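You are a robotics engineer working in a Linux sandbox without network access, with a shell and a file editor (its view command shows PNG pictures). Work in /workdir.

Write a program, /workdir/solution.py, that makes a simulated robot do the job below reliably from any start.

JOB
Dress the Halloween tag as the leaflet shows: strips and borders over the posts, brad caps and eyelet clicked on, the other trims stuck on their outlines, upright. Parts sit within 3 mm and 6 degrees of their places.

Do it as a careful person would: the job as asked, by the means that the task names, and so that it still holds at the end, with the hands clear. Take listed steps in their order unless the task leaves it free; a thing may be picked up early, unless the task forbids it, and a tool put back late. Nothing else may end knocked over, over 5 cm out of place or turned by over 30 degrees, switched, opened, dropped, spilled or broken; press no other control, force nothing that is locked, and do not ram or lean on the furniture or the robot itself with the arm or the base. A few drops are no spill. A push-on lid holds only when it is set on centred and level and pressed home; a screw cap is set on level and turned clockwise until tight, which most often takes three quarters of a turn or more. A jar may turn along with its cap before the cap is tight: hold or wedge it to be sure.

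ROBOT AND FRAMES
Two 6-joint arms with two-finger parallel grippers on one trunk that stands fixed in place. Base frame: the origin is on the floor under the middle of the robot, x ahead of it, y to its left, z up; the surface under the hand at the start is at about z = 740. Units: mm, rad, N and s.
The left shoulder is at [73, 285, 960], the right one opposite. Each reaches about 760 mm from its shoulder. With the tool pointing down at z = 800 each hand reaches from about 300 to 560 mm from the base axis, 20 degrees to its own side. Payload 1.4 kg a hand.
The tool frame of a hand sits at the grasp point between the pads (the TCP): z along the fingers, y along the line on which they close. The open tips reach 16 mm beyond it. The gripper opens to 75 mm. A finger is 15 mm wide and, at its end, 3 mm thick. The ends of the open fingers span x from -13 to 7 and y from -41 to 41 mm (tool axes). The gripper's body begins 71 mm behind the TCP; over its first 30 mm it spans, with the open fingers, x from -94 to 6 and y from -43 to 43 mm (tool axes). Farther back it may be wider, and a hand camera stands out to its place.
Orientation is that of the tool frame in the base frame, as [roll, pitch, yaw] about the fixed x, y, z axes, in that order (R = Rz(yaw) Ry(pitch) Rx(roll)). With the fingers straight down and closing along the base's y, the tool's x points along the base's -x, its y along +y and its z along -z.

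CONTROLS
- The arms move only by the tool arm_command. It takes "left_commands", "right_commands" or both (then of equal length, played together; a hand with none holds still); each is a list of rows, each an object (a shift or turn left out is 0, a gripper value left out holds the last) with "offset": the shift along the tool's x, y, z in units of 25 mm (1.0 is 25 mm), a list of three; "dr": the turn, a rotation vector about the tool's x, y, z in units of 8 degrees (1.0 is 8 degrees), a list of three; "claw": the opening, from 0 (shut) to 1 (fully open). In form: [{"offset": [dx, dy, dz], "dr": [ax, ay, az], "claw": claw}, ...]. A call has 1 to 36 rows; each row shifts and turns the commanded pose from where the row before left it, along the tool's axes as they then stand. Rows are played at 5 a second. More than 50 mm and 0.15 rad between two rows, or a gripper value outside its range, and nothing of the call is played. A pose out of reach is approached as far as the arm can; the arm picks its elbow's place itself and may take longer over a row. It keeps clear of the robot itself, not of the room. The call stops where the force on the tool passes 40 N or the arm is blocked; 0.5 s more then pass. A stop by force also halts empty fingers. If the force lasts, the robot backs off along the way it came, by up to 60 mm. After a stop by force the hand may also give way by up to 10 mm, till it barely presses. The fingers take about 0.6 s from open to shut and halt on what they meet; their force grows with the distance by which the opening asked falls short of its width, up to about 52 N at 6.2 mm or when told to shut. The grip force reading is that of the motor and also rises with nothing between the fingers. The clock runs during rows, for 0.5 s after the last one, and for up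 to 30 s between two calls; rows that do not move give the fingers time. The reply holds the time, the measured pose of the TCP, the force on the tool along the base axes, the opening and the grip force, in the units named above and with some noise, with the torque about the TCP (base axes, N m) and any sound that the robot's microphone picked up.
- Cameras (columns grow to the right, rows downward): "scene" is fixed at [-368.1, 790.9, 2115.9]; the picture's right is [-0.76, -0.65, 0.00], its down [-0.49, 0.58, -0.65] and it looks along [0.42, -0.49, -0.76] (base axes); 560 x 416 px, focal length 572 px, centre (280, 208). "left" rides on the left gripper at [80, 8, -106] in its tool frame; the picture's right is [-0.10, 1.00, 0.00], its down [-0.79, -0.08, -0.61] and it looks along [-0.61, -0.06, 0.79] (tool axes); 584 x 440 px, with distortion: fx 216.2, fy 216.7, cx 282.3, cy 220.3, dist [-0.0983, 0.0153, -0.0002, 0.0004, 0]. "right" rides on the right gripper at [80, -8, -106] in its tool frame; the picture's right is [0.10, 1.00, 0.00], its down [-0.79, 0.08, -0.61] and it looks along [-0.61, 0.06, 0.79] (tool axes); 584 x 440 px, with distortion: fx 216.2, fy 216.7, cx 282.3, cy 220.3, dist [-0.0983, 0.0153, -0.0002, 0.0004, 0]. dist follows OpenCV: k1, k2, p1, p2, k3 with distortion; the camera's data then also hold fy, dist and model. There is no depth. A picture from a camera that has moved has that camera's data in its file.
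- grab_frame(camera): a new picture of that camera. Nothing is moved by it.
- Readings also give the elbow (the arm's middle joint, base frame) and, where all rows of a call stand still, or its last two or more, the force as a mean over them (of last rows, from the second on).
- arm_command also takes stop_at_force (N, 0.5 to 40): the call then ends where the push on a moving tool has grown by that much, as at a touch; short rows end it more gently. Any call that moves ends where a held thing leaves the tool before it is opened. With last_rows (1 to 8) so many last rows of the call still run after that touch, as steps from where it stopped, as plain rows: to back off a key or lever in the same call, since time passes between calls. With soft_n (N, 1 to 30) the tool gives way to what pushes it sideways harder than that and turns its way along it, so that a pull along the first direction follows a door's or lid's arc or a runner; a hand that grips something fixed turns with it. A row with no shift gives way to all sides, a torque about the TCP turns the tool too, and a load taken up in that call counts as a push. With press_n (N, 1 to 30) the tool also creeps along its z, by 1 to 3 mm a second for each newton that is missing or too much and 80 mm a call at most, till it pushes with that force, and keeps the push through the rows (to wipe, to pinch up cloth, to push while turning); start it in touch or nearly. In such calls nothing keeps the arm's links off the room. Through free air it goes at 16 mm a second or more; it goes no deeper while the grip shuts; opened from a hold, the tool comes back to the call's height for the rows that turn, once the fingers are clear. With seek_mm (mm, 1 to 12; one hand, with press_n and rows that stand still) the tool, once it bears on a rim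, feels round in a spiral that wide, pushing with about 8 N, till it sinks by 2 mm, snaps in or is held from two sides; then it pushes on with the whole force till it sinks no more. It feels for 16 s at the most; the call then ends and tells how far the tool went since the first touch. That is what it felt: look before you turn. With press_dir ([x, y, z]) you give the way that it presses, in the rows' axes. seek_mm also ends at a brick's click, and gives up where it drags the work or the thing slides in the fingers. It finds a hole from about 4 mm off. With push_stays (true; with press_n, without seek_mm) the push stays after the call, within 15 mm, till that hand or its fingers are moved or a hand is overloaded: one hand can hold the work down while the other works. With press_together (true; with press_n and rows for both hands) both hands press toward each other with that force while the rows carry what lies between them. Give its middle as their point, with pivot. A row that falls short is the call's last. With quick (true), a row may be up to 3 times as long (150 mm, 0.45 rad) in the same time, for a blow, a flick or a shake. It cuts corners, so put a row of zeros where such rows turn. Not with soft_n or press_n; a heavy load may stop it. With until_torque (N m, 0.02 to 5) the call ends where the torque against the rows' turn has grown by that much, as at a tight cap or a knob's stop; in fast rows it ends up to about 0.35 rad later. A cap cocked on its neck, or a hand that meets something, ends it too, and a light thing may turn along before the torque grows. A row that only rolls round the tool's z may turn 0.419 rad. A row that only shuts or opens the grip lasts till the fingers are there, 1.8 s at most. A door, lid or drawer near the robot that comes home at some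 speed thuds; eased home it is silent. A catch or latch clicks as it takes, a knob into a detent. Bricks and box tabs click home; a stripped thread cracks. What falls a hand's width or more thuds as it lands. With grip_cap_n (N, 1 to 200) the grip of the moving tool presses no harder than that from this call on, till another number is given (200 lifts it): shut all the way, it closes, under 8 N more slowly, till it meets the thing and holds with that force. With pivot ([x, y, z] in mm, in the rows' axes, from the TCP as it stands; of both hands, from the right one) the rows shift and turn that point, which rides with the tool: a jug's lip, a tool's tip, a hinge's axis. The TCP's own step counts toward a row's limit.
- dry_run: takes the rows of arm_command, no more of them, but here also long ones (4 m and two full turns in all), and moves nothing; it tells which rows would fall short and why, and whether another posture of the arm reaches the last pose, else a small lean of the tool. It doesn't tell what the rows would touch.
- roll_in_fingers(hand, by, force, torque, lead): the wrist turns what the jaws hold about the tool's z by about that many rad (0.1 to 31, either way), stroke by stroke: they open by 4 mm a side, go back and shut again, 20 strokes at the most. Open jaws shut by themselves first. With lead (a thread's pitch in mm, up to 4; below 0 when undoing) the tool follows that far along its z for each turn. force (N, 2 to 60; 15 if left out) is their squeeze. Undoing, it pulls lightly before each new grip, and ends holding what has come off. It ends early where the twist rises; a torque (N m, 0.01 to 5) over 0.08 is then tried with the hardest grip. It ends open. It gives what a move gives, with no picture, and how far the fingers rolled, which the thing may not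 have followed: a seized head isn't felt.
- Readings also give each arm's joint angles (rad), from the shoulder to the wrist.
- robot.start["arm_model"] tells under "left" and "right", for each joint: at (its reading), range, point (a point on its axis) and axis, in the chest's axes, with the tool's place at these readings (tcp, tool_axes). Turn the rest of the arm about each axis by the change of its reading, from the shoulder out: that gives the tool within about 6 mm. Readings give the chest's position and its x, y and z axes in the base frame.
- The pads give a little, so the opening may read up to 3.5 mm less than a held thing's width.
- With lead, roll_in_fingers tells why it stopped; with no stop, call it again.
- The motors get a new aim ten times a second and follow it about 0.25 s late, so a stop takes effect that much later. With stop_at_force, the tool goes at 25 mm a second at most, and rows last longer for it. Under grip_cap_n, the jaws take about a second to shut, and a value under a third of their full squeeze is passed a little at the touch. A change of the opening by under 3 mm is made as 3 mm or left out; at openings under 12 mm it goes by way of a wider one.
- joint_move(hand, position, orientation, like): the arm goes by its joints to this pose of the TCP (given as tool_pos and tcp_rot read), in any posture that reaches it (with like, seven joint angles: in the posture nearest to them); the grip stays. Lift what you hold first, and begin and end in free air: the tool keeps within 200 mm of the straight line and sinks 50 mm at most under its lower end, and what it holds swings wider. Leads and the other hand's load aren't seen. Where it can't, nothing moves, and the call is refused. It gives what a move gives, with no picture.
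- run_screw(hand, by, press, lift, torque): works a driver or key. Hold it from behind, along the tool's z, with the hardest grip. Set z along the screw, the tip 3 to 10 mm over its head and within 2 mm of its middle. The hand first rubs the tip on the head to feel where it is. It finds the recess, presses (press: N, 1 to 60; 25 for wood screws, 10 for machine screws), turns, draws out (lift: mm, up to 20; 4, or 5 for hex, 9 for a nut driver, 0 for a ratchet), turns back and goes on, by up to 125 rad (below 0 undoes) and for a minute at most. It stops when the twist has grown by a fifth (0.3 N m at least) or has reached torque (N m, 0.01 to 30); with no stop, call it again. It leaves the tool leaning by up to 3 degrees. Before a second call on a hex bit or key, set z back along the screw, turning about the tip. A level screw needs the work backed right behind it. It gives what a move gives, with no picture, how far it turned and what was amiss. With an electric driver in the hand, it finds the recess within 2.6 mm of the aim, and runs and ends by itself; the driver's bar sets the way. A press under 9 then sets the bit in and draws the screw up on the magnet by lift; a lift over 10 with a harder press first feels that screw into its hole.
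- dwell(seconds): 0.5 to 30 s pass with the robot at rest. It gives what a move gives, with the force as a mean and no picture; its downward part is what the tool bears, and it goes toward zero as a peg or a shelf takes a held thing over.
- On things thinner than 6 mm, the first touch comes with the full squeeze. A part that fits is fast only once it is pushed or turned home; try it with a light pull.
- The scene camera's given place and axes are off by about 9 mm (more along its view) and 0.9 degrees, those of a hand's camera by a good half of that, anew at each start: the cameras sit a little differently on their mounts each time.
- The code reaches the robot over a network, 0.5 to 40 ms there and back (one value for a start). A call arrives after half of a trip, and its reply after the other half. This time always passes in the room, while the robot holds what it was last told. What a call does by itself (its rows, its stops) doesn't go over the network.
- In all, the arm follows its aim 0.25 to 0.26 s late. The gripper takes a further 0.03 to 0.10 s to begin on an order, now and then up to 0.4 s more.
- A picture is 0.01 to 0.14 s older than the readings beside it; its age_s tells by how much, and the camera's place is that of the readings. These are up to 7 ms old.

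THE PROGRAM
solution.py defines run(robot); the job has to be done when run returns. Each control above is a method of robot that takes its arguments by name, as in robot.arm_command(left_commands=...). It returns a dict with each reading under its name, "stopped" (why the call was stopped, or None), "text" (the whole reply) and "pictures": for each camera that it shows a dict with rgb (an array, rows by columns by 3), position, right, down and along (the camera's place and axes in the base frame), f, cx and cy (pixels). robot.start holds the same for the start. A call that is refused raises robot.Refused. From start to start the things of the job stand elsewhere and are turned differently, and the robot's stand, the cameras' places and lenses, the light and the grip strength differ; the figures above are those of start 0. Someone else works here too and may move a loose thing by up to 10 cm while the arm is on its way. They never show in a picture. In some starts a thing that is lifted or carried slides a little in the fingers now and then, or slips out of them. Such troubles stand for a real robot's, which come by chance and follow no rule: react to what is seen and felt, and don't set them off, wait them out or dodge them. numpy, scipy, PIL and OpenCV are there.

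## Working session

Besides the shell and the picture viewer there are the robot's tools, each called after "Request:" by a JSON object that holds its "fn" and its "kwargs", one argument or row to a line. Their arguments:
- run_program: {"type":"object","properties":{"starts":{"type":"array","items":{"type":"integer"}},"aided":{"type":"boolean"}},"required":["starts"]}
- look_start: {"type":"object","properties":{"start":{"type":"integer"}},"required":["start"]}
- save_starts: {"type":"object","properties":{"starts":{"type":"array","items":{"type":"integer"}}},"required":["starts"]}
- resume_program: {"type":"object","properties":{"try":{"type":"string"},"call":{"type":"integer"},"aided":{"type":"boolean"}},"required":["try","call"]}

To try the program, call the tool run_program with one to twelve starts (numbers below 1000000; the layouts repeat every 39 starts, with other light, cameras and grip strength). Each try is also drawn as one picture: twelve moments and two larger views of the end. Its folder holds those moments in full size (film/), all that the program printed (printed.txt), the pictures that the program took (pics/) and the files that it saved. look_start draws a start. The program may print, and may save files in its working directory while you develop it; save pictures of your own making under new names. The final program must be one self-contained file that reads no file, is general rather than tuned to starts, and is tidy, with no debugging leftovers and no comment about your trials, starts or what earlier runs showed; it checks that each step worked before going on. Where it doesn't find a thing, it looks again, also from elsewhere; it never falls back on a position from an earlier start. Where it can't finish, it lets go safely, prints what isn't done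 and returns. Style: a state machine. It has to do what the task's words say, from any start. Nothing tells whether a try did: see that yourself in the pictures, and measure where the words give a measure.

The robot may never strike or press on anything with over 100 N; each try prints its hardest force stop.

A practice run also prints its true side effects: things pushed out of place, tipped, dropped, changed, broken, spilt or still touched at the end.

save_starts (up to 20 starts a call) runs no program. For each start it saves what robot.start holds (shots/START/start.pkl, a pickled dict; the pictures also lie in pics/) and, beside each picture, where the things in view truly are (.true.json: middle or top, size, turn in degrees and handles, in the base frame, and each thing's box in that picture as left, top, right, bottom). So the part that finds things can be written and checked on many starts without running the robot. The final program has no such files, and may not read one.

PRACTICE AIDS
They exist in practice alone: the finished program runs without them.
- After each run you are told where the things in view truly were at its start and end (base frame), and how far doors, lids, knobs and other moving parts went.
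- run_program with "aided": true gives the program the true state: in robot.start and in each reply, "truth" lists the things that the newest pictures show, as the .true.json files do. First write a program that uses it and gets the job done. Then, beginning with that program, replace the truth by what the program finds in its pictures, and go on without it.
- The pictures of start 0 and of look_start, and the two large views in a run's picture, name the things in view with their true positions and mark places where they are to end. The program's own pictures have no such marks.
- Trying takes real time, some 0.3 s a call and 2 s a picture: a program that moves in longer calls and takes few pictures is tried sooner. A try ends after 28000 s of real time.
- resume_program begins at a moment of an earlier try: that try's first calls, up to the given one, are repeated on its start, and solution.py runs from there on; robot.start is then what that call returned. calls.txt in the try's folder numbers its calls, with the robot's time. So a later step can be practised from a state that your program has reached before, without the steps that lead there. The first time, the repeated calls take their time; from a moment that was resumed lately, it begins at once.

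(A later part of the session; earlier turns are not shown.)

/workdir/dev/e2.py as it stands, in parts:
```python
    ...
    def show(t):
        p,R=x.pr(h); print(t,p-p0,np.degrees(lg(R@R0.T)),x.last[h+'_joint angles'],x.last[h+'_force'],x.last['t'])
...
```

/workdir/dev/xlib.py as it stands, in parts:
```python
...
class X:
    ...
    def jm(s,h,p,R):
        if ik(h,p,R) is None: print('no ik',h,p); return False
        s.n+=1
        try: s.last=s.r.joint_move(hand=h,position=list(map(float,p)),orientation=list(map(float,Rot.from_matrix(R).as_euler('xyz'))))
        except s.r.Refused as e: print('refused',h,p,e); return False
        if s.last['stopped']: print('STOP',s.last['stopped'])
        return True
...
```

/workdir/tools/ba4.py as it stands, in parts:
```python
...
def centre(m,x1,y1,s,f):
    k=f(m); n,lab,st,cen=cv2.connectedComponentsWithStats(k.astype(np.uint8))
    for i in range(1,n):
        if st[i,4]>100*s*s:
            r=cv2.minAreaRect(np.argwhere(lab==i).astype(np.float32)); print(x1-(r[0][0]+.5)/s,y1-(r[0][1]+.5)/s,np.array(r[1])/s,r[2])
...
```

View /workdir/tmp/a.png

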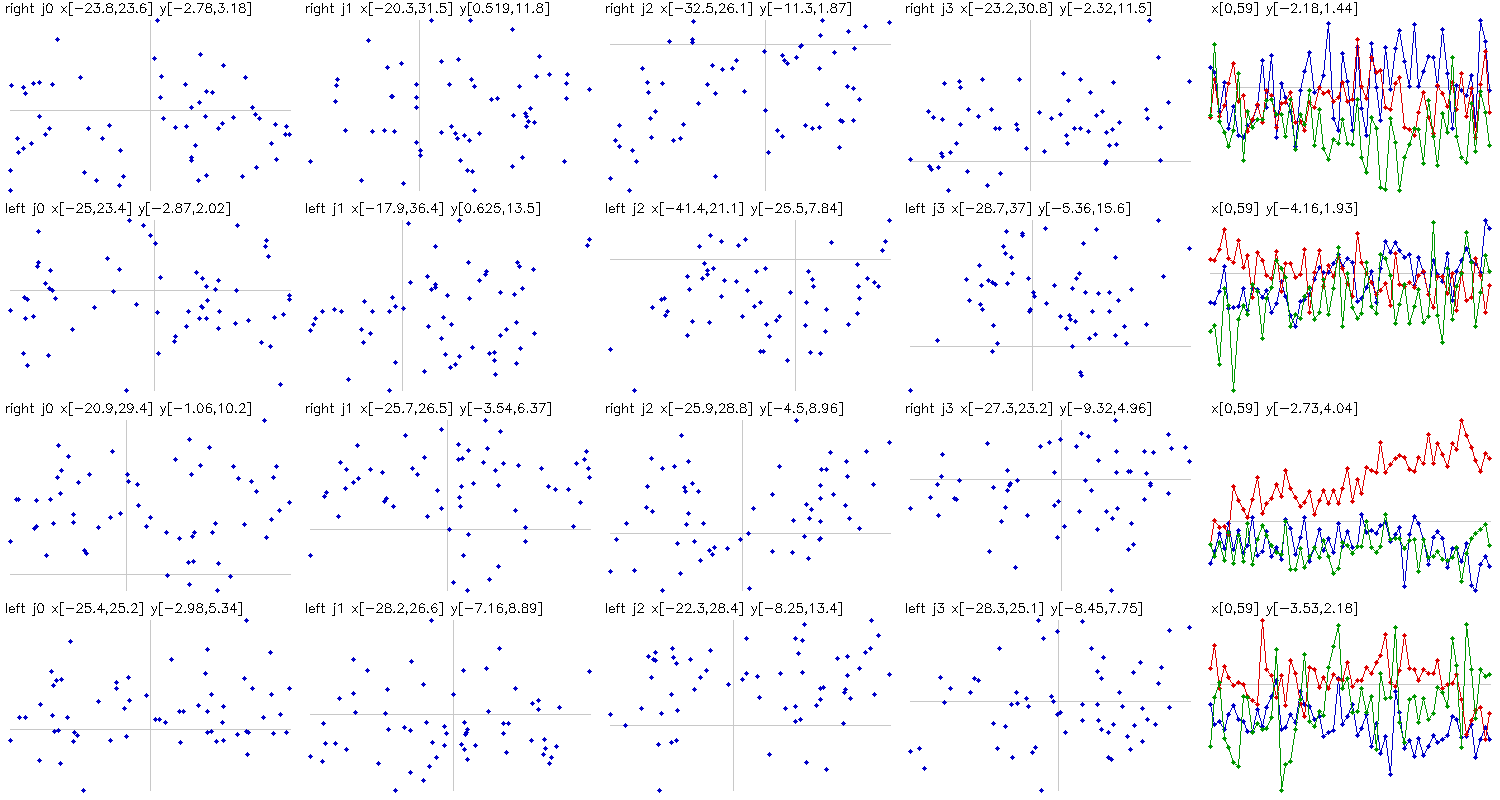

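```bash
cd /workdir; python3 - <<'E'
import cv2,numpy as np
ims=[]
for s in range(1,31):
    im=cv2.imread(f'shots/{s}/pics/000_right.png')[20:300,40:584]
    im=cv2.resize(im,None,fx=.58,fy=.58,interpolation=cv2.INTER_AREA); cv2.putText(im,str(s),(3,14),0,.5,(0,255,0),1); ims.append(im)
cv2.imwrite('tmp/a.png',np.vstack([np.hstack(ims[i:i+5]) for i in range(0,30,5)]))
ims=[]
for s in (2,3,4,9,10,12,16,20,21,23,31,36):
    im=cv2.imread(f'shots/{s}/pics/000_scene.png')[20:330,20:420]
    cv2.putText(im,str(s),(3,14),0,.5,(0,255,0),1); ims.append(im)
cv2.imwrite('tmp/b.png',np.vstack([np.hstack(ims[i:i+4]) for i in range(0,12,4)]))
E
```

```text
(no output)
```

View /workdir/tmp/a.png

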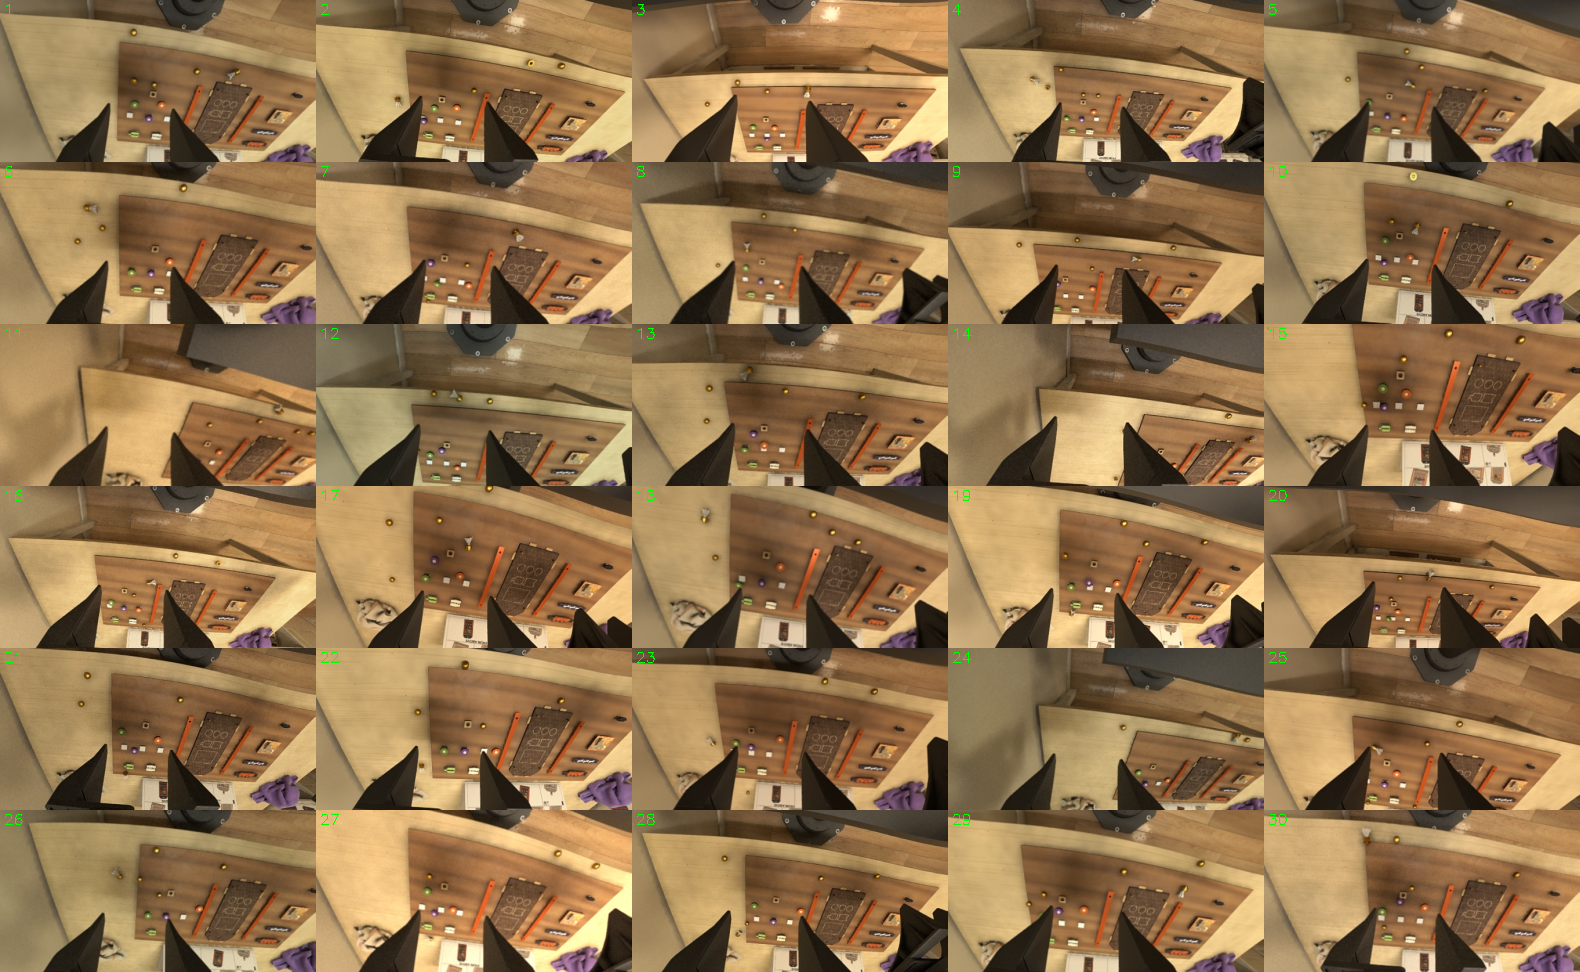

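View /workdir/tmp/b.png

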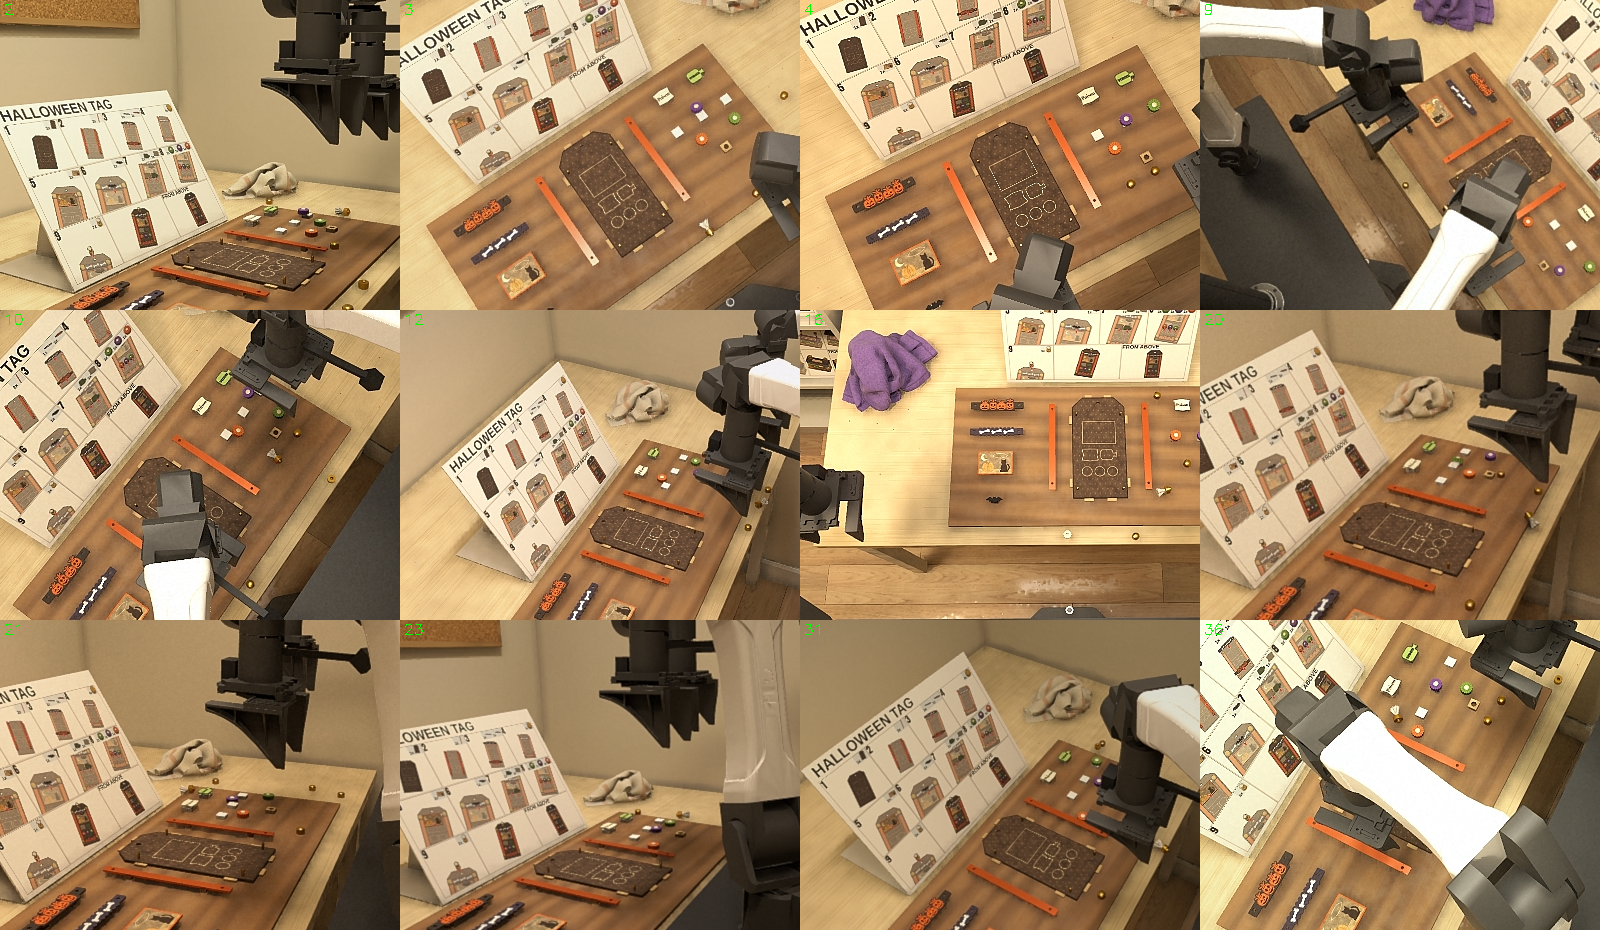

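```bash
cd /workdir; mkdir -p src; cat > src/a_geometry.py <<'E'
"""Dress the Halloween tag with two arms and their hand cameras.

All work is done in the tag's frame: the origin is the middle of its top face, x points
to the eyelet end, z up.  The tag's print tells each hand where it truly is; the kit's
parts are known by their shapes and prints and are looked for in the pictures.
Lengths are in mm, angles in rad unless a name says degrees, poses are 4 x 4 matrices.
"""
import itertools
import math
from dataclasses import dataclass, field

import cv2
import numpy as np
from scipy.spatial import ConvexHull
from scipy.spatial.transform import Rotation

cv2.setNumThreads(1)

# ---------------------------------------------------------------- geometry

EX, EY, EZ = np.eye(3)
DEG = math.pi / 180


def rot(vector):
    return cv2.Rodrigues(np.asarray(vector, float))[0]


def rotvec(matrix):
    return Rotation.from_matrix(matrix[:3, :3]).as_rotvec()


def frame(position=(0, 0, 0), rotation=None):
    pose = np.eye(4)
    pose[:3, 3] = position
    if rotation is not None:
        pose[:3, :3] = rotation
    return pose


def flat(x, y, z, yaw=0.0):
    return frame((x, y, z), rot(EZ * yaw))


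def inv(pose):
    return frame(-pose[:3, 3] @ pose[:3, :3], pose[:3, :3].T)


def carry(pose, points):
    return np.asarray(points, float) @ pose[:3, :3].T + pose[:3, 3]


def shifted(pose, by):
    return frame(by) @ pose


def twist(six):
    return frame(six[:3], rot(six[3:]))


def untwist(pose):
    return np.r_[pose[:3, 3], rotvec(pose)]


def blend(a, b, share):
    turn = rot(rotvec(b[:3, :3] @ a[:3, :3].T) * share)
    return frame(a[:3, 3] + (b[:3, 3] - a[:3, 3]) * share, turn @ a[:3, :3])


def unit(vector):
    vector = np.asarray(vector, float)
    return vector / (np.linalg.norm(vector, axis=-1, keepdims=True) + 1e-12)


def norm(vector):
    return float(np.linalg.norm(vector))


def angle_between(a, b):
    return math.acos(np.clip(unit(a) @ unit(b), -1, 1))


def yaw_of(pose):
    return math.atan2(pose[1, 0], pose[0, 0])


def spread(mm, degrees):
    """Covariance of a pose from the scatter of its place and its turn, one value or three each."""
    return np.diag(np.r_[np.ones(3) * mm, np.ones(3) * degrees * DEG] ** 2)


def ring(radius, count=24, centre=(0, 0)):
    angle = np.arange(count) * 2 * math.pi / count
    return np.c_[np.cos(angle), np.sin(angle)] * radius + centre


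def box(x0, x1, y0, y1):
    return np.array([[x0, y0], [x1, y0], [x1, y1], [x0, y1]], float)


def mirrored(half):
    """A closed outline from its half with y >= 0."""
    half = np.reshape(half, (-1, 2)).astype(float)
    return np.r_[half, [p * (1, -1) for p in half[::-1] if p[1] != 0]]


def at_height(outline, z):
    return np.c_[outline, np.full(len(outline), float(z))]


def prism(outline, z0, z1):
    return np.r_[at_height(outline, z0), at_height(outline, z1)]


def lathe(*profile):
    return np.concatenate([at_height(ring(radius, 32), z) for radius, z in profile])


class Solid:
    """A convex body."""

    def __init__(self, corners, tint=None):
        hull = ConvexHull(corners)
        self.corners = np.asarray(corners, float)[hull.vertices]
        self.planes = np.unique(hull.equations.round(5), axis=0)
        self.tint = tint

    def depth(self, points):
        """Distance outside the body (a lower bound near edges); negative inside."""
        return (points @ self.planes[:, :3].T + self.planes[:, 3]).max(-1)

    def hides(self, eye, points, margin=0.0):
        """Which of the points lie behind this body, grown by the margin, seen from the eye."""
        start = self.planes[:, :3] @ eye + self.planes[:, 3] - margin
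        slope = (points - eye) @ self.planes[:, :3].T
        cross = -start / np.where(abs(slope) < 1e-9, 1e-9, slope)
        enter = np.where(slope < 0, cross, 0).max(1)
        leave = np.where(slope >= 0, cross, 1).min(1)
        return (enter < leave) & (enter < 1)
E
cat > src/c_vision.py <<'E'


# ---------------------------------------------------------------- pictures and pose fitting

SAMPLES = np.arange(-6, 7)
STEP_FILTER = -SAMPLES * np.exp(-SAMPLES ** 2 / 4.5)
STEP_FILTER /= STEP_FILTER[:6].sum()
LINE_FILTER = (1 - SAMPLES ** 2 / 5) * np.exp(-SAMPLES ** 2 / 10)
LINE_FILTER = (LINE_FILTER - LINE_FILTER.mean()) / 2.5


@dataclass
class Fit:
    pose: np.ndarray        # in the tag's frame
    cov: np.ndarray         # in the thing's own axes
    score: float            # share of the probes in view that found their edge
    count: int              # how many did


class View:
    """One picture of a hand camera, with the camera's place and what stands in its way."""

    def __init__(self, picture):
        self.rgb = np.asarray(picture["rgb"], np.float32)
        self.focal = np.array([picture["f"], picture.get("fy", picture["f"])])
        self.centre = np.array([picture["cx"], picture["cy"]]) - 0.5
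        self.dist = np.array(picture.get("dist", np.zeros(5)), float)
        self.pose = np.eye(4)
        self.blockers = []

    def project(self, points):
        local = carry(inv(self.pose), points)
        xy = local[..., :2] / np.maximum(local[..., 2:], 1.0)
        x, y = xy[..., :1], xy[..., 1:]
        r2 = np.minimum(x * x + y * y, 9)
        k1, k2, p1, p2, k3 = self.dist
        xy = xy * (1 + r2 * (k1 + r2 * (k2 + r2 * k3)))
        xy += np.concatenate([2 * p1 * x * y + p2 * (r2 + 2 * x * x), 2 * p2 * x * y + p1 * (r2 + 2 * y * y)], -1)
        return np.where(local[..., 2:] > 5, xy * self.focal + self.centre, -1e4)

    def rays(self, pixels):
        matrix = np.array([[self.focal[0], 0, self.centre[0]], [0, self.focal[1], self.centre[1]], [0, 0, 1]])
        xy = cv2.undistortPointsIter(np.reshape(pixels, (-1, 1, 2)).astype(float), matrix, self.dist,
                                     None, None, (3, 20, 1e-6)).reshape(-1, 2)
        return unit(at_height(xy, 1) @ self.pose[:3, :3].T)

    def on_plane(self, pixels, z):
        eye, rays = self.pose[:3, 3], self.rays(pixels)
        return eye + rays * ((z - eye[2]) / np.minimum(rays[:, 2], -1e-3))[:, None]

    def sample(self, pixels):
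        pixels = np.asarray(pixels, np.float32)
        return cv2.remap(self.rgb, pixels.reshape(len(pixels), -1, 2), None, cv2.INTER_CUBIC,
                         borderMode=cv2.BORDER_REPLICATE).reshape(*pixels.shape[:-1], 3)

    def sees(self, points, margin=1.0):
        pixels = self.project(points)
        seen = (pixels > 4).all(1) & (pixels < np.array(self.rgb.shape[1::-1]) - 5).all(1)
        for solid, pose in self.blockers:
            back = inv(pose)
            seen &= ~solid.hides(carry(back, self.pose[:3, 3]), carry(back, points), margin)
        return seen

    def silhouette(self, solid, pose):
        """Probes round the outline that a convex body shows."""
        pixels = self.project(carry(pose, solid.corners))
        local = carry(inv(self.pose) @ pose, solid.corners)
        if (local[:, 2] < 5).any():
            return np.zeros((0, PROBE_COLUMNS))
        order = cv2.convexHull((local[:, :2] / local[:, 2:]).astype(np.float32), returnPoints=False).ravel()
        order = np.r_[order, order[0]]
        corners = solid.corners[order]
        run = np.r_[0, np.cumsum(np.linalg.norm(np.diff(pixels[order], axis=0), axis=1))]
        count = int(np.clip(run[-1] / 3, 16, 160))
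        marks = (np.arange(count) + 0.5) / count * run[-1]
        points = np.stack([np.interp(marks, run, corners[:, k]) for k in range(3)], 1)
        along = unit(np.diff(corners, axis=0))[np.searchsorted(run, marks) - 1]
        outward = unit(np.cross(along, points - carry(inv(pose), self.pose[:3, 3])))
        return probe_rows(points, along, outward, solid.tint)

    def probes(self, shape, pose):
        """The shape's probes that this picture should show."""
        eye = carry(inv(pose), self.pose[:3, 3])
        groups = [shape.marks[shape.marks[:, 2] < eye[2]] if shape.facing_up else shape.marks]
        for solid in shape.solids:
            if solid.tint is not None:
                rows = self.silhouette(solid, pose)
                for other in shape.solids:
                    if other is not solid:
                        rows = rows[~other.hides(eye, rows[:, :3], 0.3)]
                groups.append(rows)
        rows = np.concatenate(groups)
        return rows[self.sees(carry(pose, rows[:, :3]))] if len(rows) else rows

    def measure(self, rows, pose, reach):
        """Look for each probe's edge across its line, up to reach pixels away.

        Gives the offsets in pixels, their rates of change with the pose, the contrasts,
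        and which probes were fit to be used.
        """
        points, turn = carry(pose, rows[:, :3]), pose[:3, :3]
        pixels = self.project(points)
        rate = np.stack([self.project(points + 0.05 * axis) - pixels for axis in turn.T], -1) / 0.05
        along = unit(np.einsum("nij,nj->ni", rate, rows[:, 3:6]))
        across = np.c_[along[:, 1], -along[:, 0]]
        scale = np.einsum("ni,nij,nj->n", across, rate, rows[:, 6:9])
        across *= np.sign(scale)[:, None]
        width, room = rows[:, 12] * abs(scale), rows[:, 13] * abs(scale)
        pitch = np.maximum(np.maximum(0.5, width / 5), reach / 12)
        half = int(math.ceil(reach / max(0.5, reach / 12))) + 1
        offsets = np.arange(-half - 6, half + 7) * pitch[:, None]
        line = pixels[:, None] + offsets[..., None] * across[:, None]
        profile = sum(self.sample(line + side * along[:, None]) for side in (-0.8, 0, 0.8)) / 3 + 12
        signal = np.log(np.maximum(profile, 1)) if reach > 3 else profile / profile.mean(1, keepdims=True)
        windows = np.lib.stride_tricks.sliding_window_view(np.einsum("nsc,nc->ns", signal, rows[:, 9:12]), 13, 1)
        answer = np.einsum("nsk,nk->ns", windows, np.where(rows[:, 12:13] > 0, LINE_FILTER, STEP_FILTER))
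        left, middle, right, offsets = answer[:, :-2], answer[:, 1:-1], answer[:, 2:], offsets[:, 7:-7]
        peaks = (middle >= left) & (middle > right) & (abs(offsets) <= np.minimum(reach + 0.5, room)[:, None])
        merit = np.where(peaks, middle * np.exp(-0.5 * (offsets / reach) ** 2), -1)
        pick = np.arange(len(rows)), merit.argmax(1)
        bend = np.minimum(left[pick] - 2 * middle[pick] + right[pick], -1e-9)
        offset = offsets[pick] + pitch * np.clip(0.5 * (left[pick] - right[pick]) / bend, -1, 1)
        gradient = np.einsum("ni,nij->nj", across, rate)
        usable = room >= min(reach, 8)
        contrast = np.where((merit[pick] > 0) & usable, middle[pick], 0)
        return offset, np.c_[gradient, np.cross(rows[:, :3], gradient)], contrast, usable

    def fit(self, shape, pose, cov, reaches=(5, 3, 2, 1.5)):
        """Move a shape from its guessed pose, with that covariance, onto its edges in the picture."""
        guess, prior = pose, np.linalg.inv(cov)
        for reach in reaches:
            rows = self.probes(shape, pose)
            if len(rows) < 6:
                return Fit(guess, cov, 0.0, 0)
            offset, rate, contrast, usable = self.measure(rows, pose, reach)
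            trust = np.clip(contrast / shape.contrast - 0.5, 0, 1)
            moved, step = untwist(inv(guess) @ pose), np.zeros(6)
            for slack in np.geomspace(reach, max(0.3, reach / 6), 5):
                miss = offset - rate @ step
                weight = trust / (1 + (miss / slack) ** 2) ** 2
                weight *= min(1, 60 / (weight.sum() + 1e-9)) / max(0.35, reach / 5) ** 2
                known = prior + rate.T @ (rate * weight[:, None])
                step = np.linalg.solve(known, rate.T @ (weight * offset) - prior @ moved)
            pose = pose @ twist(step)
        found = int(((abs(offset - rate @ step) < 0.8) & (contrast > shape.contrast * 0.7)).sum())
        return Fit(pose, np.linalg.inv(known), found / max(usable.sum(), 1), found)
E
cat > src/b_kit.py <<'E'


# ---------------------------------------------------------------- the kit

BOARD_Z, TABLE_Z, STAND_Z = -5.0, -13.0, 3.0        # heights in the tag's frame

# Tints: the change of log colour (r, g, b) from outside a patch to inside it.
LIGHT, DARK = np.array([1, 1, 1]) / 3, np.array([-1, -1, -1]) / 3
PROBE_COLUMNS = 14


def probe_rows(points, along, outward, tint, width=0.0, room=99.0):
    """Probes: place, direction along and out of the edge, tint, width (lines only), free room beside it."""
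    return np.c_[points, along, outward, np.tile(np.r_[tint, width, room], (len(points), 1))]


def edge(outline, z, tint, pitch=2.5, **kind):
    """Probes round a closed outline that is printed at height z."""
    outline = np.reshape(outline, (-1, 2)).astype(np.float32)
    if cv2.contourArea(outline, oriented=True) < 0:
        outline = outline[::-1]
    outline = at_height(np.r_[outline, outline[:1]], z)
    sides = np.diff(outline, axis=0)
    run = np.r_[0, np.cumsum(np.linalg.norm(sides, axis=1))]
    count = max(6, round(run[-1] / pitch))
    marks = (np.arange(count) + 0.5) / count * run[-1]
    points = np.stack([np.interp(marks, run, outline[:, k]) for k in range(3)], 1)
    along = unit(sides)[np.searchsorted(run, marks) - 1]
    return probe_rows(points, along, np.cross(along, EZ), tint, **kind)


def dots(centres, size, room):
    points = at_height(centres, 0)
    return np.concatenate([probe_rows(points, np.tile(a, (len(points), 1)), np.tile(b, (len(points), 1)),
                                      LIGHT, size, room) for a, b in ((EX, EY), (EY, EX))])


@dataclass
class Shape:
    """What a thing looks like: convex bodies (those with a tint show their outline) and printed edges."""
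    solids: list
    marks: np.ndarray = field(default_factory=lambda: np.zeros((0, PROBE_COLUMNS)))
    contrast: float = 0.15
    facing_up: bool = True


TAG_OUTLINE = mirrored([120, 36, 96, 60, -120, 60])
STARS = np.array([(11 * i, 11 * j + 5.5 * (i % 2)) for i in range(-10, 11) for j in range(-5, 6 - i % 2)])
STARS = STARS[STARS[:, 0] + abs(STARS[:, 1]) < 150]
TAG_LINES = [box(7, 59, -37.1, 37.1),
             mirrored([14.2, 0, 12.1, 17.7, 0, 15.1, -12.1, 17.7, -14.2, 0]) + (-20, 20.5),
             np.reshape([-8, -8, -9.4, -4.4, -13, -3, -27, -3, -30.6, -4.4, -32, -8, -32, -25, -30.6, -28.6, -27, -30,
                         -13, -30, -9.4, -28.6, -8, -25], (-1, 2)),
             *(ring(11.1, 32, (-59, y)) for y in (28, 0, -28))]
TAG = Shape([], np.concatenate([
    *(edge(line, 0, LIGHT, 4, width=1.0, room=12) for line in TAG_LINES),
    edge(mirrored([119.4, 35.8, 95.8, 59.4, -119.4, 59.4]), 0, DARK, 6, width=1.2, room=6),
    dots(STARS, 3.0, 4.5)]), contrast=0.07)
E
cat > tools/lib.py <<'E'
import sys,glob,pickle,time
sys.path.insert(0,'/workdir/tools')
src=''.join(open(f).read() for f in sorted(glob.glob('/workdir/src/*.py')))
open('/workdir/tmp/_lib.py','w').write(src)
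exec(compile(src,'/workdir/tmp/_lib.py','exec'))
np.set_printoptions(precision=2,suppress=True,linewidth=200)
def save(f,im): cv2.imwrite(f,np.clip(im,0,255).astype(np.uint8)[...,::-1] if im.ndim==3 else np.clip(im,0,255).astype(np.uint8))
def draw(view,items,s=3,crop=None,reach=1.5):
    im=cv2.resize(np.clip(view.rgb,0,255).astype(np.uint8),None,fx=s,fy=s,interpolation=cv2.INTER_CUBIC); allp=[]
    for shape,pose in items:
        rows=view.probes(shape,pose)
        if not len(rows): continue
        off,_,con,us=view.measure(rows,pose,reach); px=view.project(carry(pose,rows[:,:3])); allp.append(px)
        for p,o,c,u in zip(px,off,con,us):
            col=(0,255,0) if abs(o)<.8 and c>shape.contrast*.7 else (255,0,0) if u else (0,128,255)
            cv2.circle(im,tuple(int(round(v)) for v in ((p+.5)*s-.5)*4),4,col,-1,cv2.LINE_AA,2)
    if crop is not None:
        if len(crop)==2:
            c=np.concatenate(allp).mean(0) if allp else (292,150); x0=int(np.clip(c[0]-crop[0]/2,0,584-crop[0])); y0=int(np.clip(c[1]-crop[1]/2,0,440-crop[1])); crop=(x0,y0,x0+crop[0],y0+crop[1])
        im=im[crop[1]*s:crop[3]*s,crop[0]*s:crop[2]*s].copy()
    return im
def sheet(f,ims,cols):
    h=max(i.shape[0] for i in ims); w=max(i.shape[1] for i in ims); rows=-(-len(ims)//cols); M=np.zeros((rows*h,cols*w,3),np.uint8)
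    for k,i in enumerate(ims): M[k//cols*h:k//cols*h+i.shape[0],k%cols*w:k%cols*w+i.shape[1]]=np.clip(i,0,255)
    save(f,M)
def label(im,t):
    im=np.ascontiguousarray(im); cv2.putText(im,str(t),(3,13),0,.45,(0,0,0),3); cv2.putText(im,str(t),(3,13),0,.45,(0,255,255),1); return im
def given(d):
    U,_,V=np.linalg.svd(np.array([d['right'],d['down'],d['along']]).T); return frame(d['position'],U@V)
E
cat > tools/t1.py <<'E'
exec(open('/workdir/tools/lib.py').read())
L,fm,P,O=pickle.load(open('tmp/ba3.pkl','rb')); W=frame((-390,15,-753)); rng=np.random.default_rng(0)
for i,d in enumerate(L):
    if not d['good']: continue
    v=View(d); T=W@frame(d['t'],d['R']); v.pose=T@twist(np.r_[rng.normal(0,1.,3),rng.normal(0,.004,3)])
    t=time.time(); f=v.fit(TAG,np.eye(4),spread(3,1)); t=time.time()-t
    v.pose=inv(f.pose)@v.pose; e=untwist(inv(T)@v.pose)
    if f.count>30: print(i,'%.2f'%f.score,f.count,e[:3],e[3:]/DEG,'%.3f'%t)
    if i==10: save('tmp/a.png',draw(v,[(TAG,np.eye(4))],3,(60,0,520,260)))
E
python3 tools/t1.py
```

```text
0 0.85 607 [ 0.14  0.3  -0.11] [ 0.06 -0.03 -0.  ] 0.014
1 0.89 566 [ 0.03  0.4  -0.05] [ 0.08 -0.01  0.01] 0.011
2 0.65 464 [ 0.03 -0.59  0.32] [-0.16 -0.03 -0.09] 0.011
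3 0.93 414 [0.22 0.05 0.19] [ 0.01 -0.09 -0.02] 0.008
4 0.73 483 [0.29 0.04 0.35] [-0.02 -0.08  0.  ] 0.011
5 0.86 416 [ 0.06 -0.01  0.12] [-0.04 -0.02  0.01] 0.009
6 0.85 213 [-0.21  0.05 -0.26] [-0.06  0.05  0.05] 0.006
7 0.64 450 [ 0.93 -1.15  1.27] [-0.28 -0.27 -0.06] 0.012
8 0.78 89 [-1.06 -0.9  -2.11] [-0.24  0.47 -0.1 ] 0.004
9 0.78 558 [ 0.29 -0.07 -0.18] [-0.04 -0.07 -0.01] 0.012
10 0.88 633 [ 0.3  -0.11 -0.11] [-0.06 -0.06 -0.02] 0.012
11 0.60 433 [ 0.68 -0.37 -0.24] [-0.1  -0.16  0.01] 0.012
12 0.79 563 [ 0.25 -0.04  0.03] [-0.03 -0.04  0.  ] 0.012
14 0.31 203 [ 1.24 -0.03 -0.45] [-0.06 -0.12  0.11] 0.012
15 0.37 251 [ 2.24  0.76 -1.43] [-0.02 -0.14  0.2 ] 0.012
17 0.51 352 [ 1.44  0.08 -0.01] [-0.04 -0.2   0.01] 0.011
18 0.76 546 [-0.24 -0.16 -0.17] [-0.08  0.05  0.05] 0.011
19 0.89 620 [-0.29 -0.08 -0.09] [-0.04  0.05  0.06] 0.011
20 0.91 543 [ 0.11 -0.45 -0.47] [-0.19 -0.1   0.04] 0.010
21 0.92 619 [-0.04  0.24 -0.1 ] [0.02 0.   0.06] 0.010
22 0.95 287 [ 0.14 -0.43 -0.55] [-0.26 -0.09  0.03] 0.006
28 0.69 440 [-0.63 -0.26  0.64] [-0.05  0.15  0.05] 0.011
29 0.79 522 [-0.43 -0.17  0.18] [-0.02  0.06  0.05] 0.010
30 0.83 366 [ 0.49 -0.56  0.05] [-0.12 -0.04  0.05] 0.008
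31 0.85 199 [ 0.38 -0.61 -0.22] [-0.09 -0.08  0.08] 0.005
32 0.87 533 [-0.05 -0.06  0.18] [-0.02  0.03  0.02] 0.010
33 0.64 456 [-0.29 -0.26  0.85] [-0.02  0.15  0.09] 0.011
34 0.72 512 [ 0.21 -0.7   0.58] [-0.18  0.01  0.08] 0.011
35 0.90 425 [-0.09 -0.05 -0.05] [-0.03  0.01  0.03] 0.008
40 0.90 87 [-0.29  1.76 -1.28] [ 0.14 -0.23 -0.18] 0.004
41 0.84 280 [-0.11 -0.41  0.19] [-0.02  0.05  0.09] 0.006
42 0.92 617 [ 0.15  0.28 -0.18] [ 0.04 -0.05 -0.03] 0.011
43 0.95 284 [-0.5  -0.75 -0.63] [-0.36  0.16  0.04] 0.006
45 0.31 169 [ 1.67  2.58 -3.29] [ 0.49 -0.09  0.43] 0.011
46 0.28 159 [-0.78 -4.01  2.86] [-0.9   0.26  0.11] 0.011
47 0.47 309 [-0.4  -1.72 -0.4 ] [-0.37  0.03  0.2 ] 0.011
48 0.43 304 [-0.58  0.37  0.29] [ 0.06  0.11 -0.02] 0.011
49 0.55 388 [ 0.22 -0.86  0.34] [-0.25 -0.03  0.  ] 0.011
50 0.63 452 [-0.51 -0.17 -0.18] [-0.05  0.11  0.  ] 0.011
51 0.78 555 [-0.17 -0.27  0.04] [-0.07  0.03  0.03] 0.011
```

View /workdir/tmp/a.png

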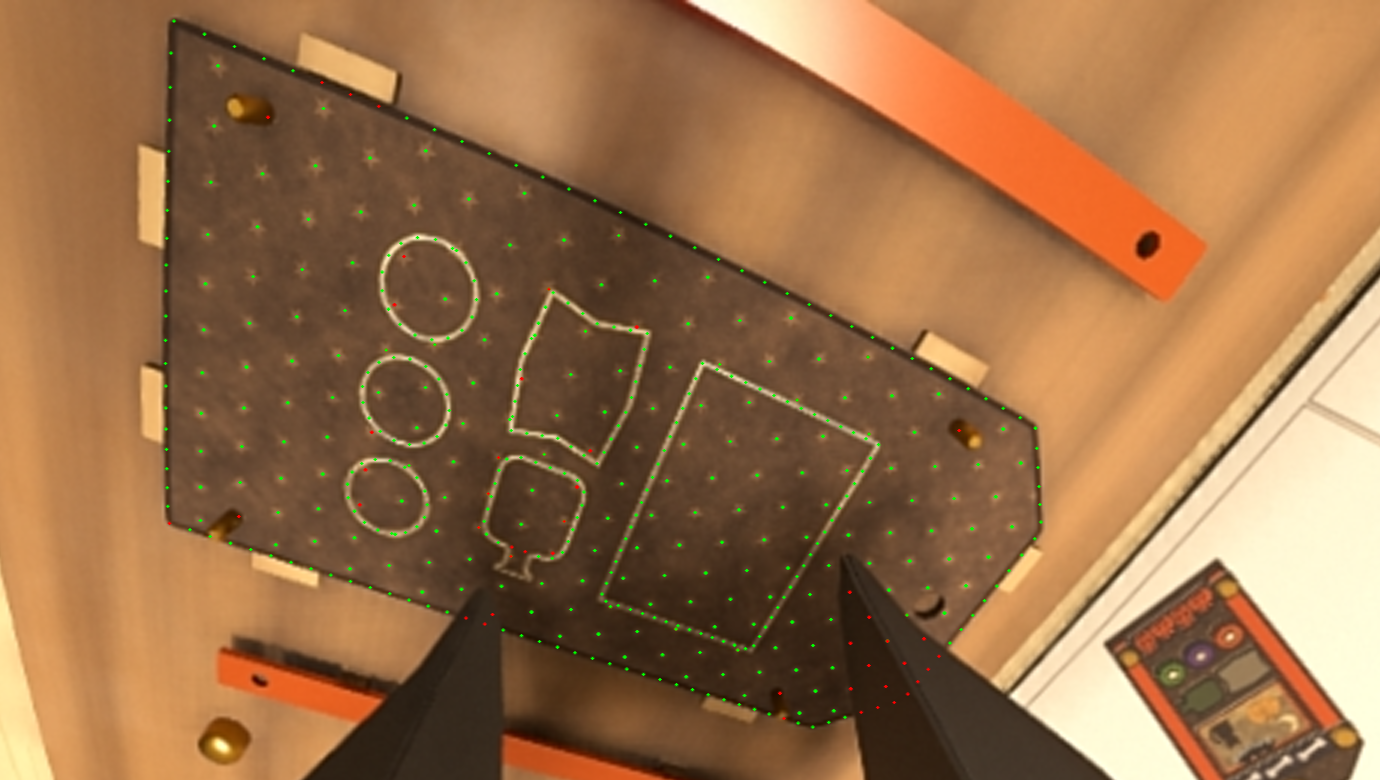

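```bash
cd /workdir; ls; ls src tools dev runs; wc -l src/* tools/* dev/*; cat dev/xlib.py
```

```text
dev
pics
runs
shots
solution.py
src
start0
tmp
tools
dev:
e2.py
e3.py
e4.py
xlib.py

runs:
002_start1
004_start0
005_start0
006_start0
007_start0
007_start1
007_start39
008_start0
008_start1
008_start39

src:
a_geometry.py
b_kit.py
c_vision.py

tools:
ba.py
ba2.py
ba3.py
ba4.py
ba5.py
crop.py
fr.py
fr2.py
fr3.py
kfit.py
kin.py
lib.py
mont.py
mos.py
plt.py
t1.py
tab.py
vis.py
  139 src/a_geometry.py
   58 src/b_kit.py
  146 src/c_vision.py
   29 tools/ba.py
   69 tools/ba2.py
   19 tools/ba3.py
   28 tools/ba4.py
   10 tools/ba5.py
    5 tools/crop.py
    9 tools/fr.py
    8 tools/fr2.py
   13 tools/fr3.py
   41 tools/kfit.py
   46 tools/kin.py
   29 tools/lib.py
   17 tools/mont.py
   24 tools/mos.py
   18 tools/plt.py
    9 tools/t1.py
    7 tools/tab.py
   29 tools/vis.py
   27 dev/e2.py
   32 dev/e3.py
   23 dev/e4.py
   55 dev/xlib.py
  890 total
import numpy as np, time, pickle, cv2
from scipy.spatial.transform import Rotation as Rot
np.set_printoptions(precision=2,suppress=True,linewidth=200)
def rv(v): return cv2.Rodrigues(np.asarray(v,float))[0]
def lg(R): return Rot.from_matrix(R).as_rotvec()
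DOWN=np.diag([-1.,1,-1])
def pose(yaw=0,tilt=0,roll=0):
    return rv([0,0,np.radians(yaw)])@rv([0,-np.radians(tilt),0])@rv([np.radians(roll),0,0])@DOWN
LO=np.array([-2.583,-1.536,0.035,-1.536,0.035,-2.059]); HI=np.array([3.019,2.059,3.054,1.536,3.107,2.059])
def ik(h,p,R):
    s=-1 if h=='left' else 1
    W=np.asarray(p,float)-R@[44,0,166.3]-[60,-300*s,960]
    th=np.arctan2(W[1],W[0]); Q=rv([0,0,-th])@R
    a=-np.arcsin(np.clip(Q[1,2],-1,1)); ph=np.arctan2(Q[0,2],Q[2,2]); 
    if ph<-1: ph+=2*np.pi
    b=np.arctan2(Q[1,0],Q[1,1])
    r=np.hypot(W[0],W[1])-74*np.sin(ph)-20; z=W[2]-74*np.cos(ph)
    c=(r*r+z*z-264**2-252.24**2)/(2*264*252.24)
    if abs(c)>1: return None
    e=np.arccos(c); q2=np.arctan2(r,z)-np.arctan2(252.24*np.sin(e),264+252.24*c); q4=e+0.2402
    q=np.array([s*th,q2,q4,ph-q2-q4,np.pi/2+s*a,s*b])
    return q if np.all(q>LO) and np.all(q<HI) else None
class X:
    def __init__(s,robot):
        s.r=robot; s.last=robot.start; s.log=[]; s.n=0
    def pr(s,h,r=None):
        r=r or s.last
        return np.array(r[h+'_tool_pos']),Rot.from_euler('xyz',r[h+'_tcp_rot']).as_matrix()
    def jm(s,h,p,R):
        if ik(h,p,R) is None: print('no ik',h,p); return False
        s.n+=1
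        try: s.last=s.r.joint_move(hand=h,position=list(map(float,p)),orientation=list(map(float,Rot.from_matrix(R).as_euler('xyz'))))
        except s.r.Refused as e: print('refused',h,p,e); return False
        if s.last['stopped']: print('STOP',s.last['stopped'])
        return True
    def cmd(s,h,rows,**k):
        s.n+=1
        s.last=s.r.arm_command(**{h+'_commands':rows},**k)
        if s.last['stopped']: print('STOP',s.last['stopped'])
        return s.last
    def pic(s,h,tag=''):
        s.n+=1
        g=s.r.grab_frame(camera=h)
        d=dict(g['pictures'][h]); d.update(hand=h,tag=tag,n=s.n,read={k:v for k,v in s.last.items() if k not in('pictures','text','truth','arm_model')},truth=g.get('truth'))
        s.log.append(d); return d
    def save(s): pickle.dump(s.log,open('log.pkl','wb'))
def Rx(a): return rv([a,0,0])
def Ry(a): return rv([0,a,0])
def Rz(a): return rv([0,0,a])
def fk(h,q):
    s=-1 if h=='left' else 1
    R=Rz(s*q[0]); o=np.array([60,-300*s,960.])+R@[20,0,0]
    R=R@Ry(q[1]); o=o+R@[0,0,264]; R=R@Ry(q[2]); o=o+R@[-60,0,245]; R=R@Ry(q[3]); o=o+R@[0,0,74]
    R=R@Rx(s*(q[4]-np.pi/2))@Rz(s*q[5]); return o+R@[44,0,166.3],R
def row(a,b): return {'offset':[float(v) for v in a[1].T@(b[0]-a[0])/25],'dr':[float(v) for v in np.degrees(lg(a[1].T@b[1]))/8]}
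```

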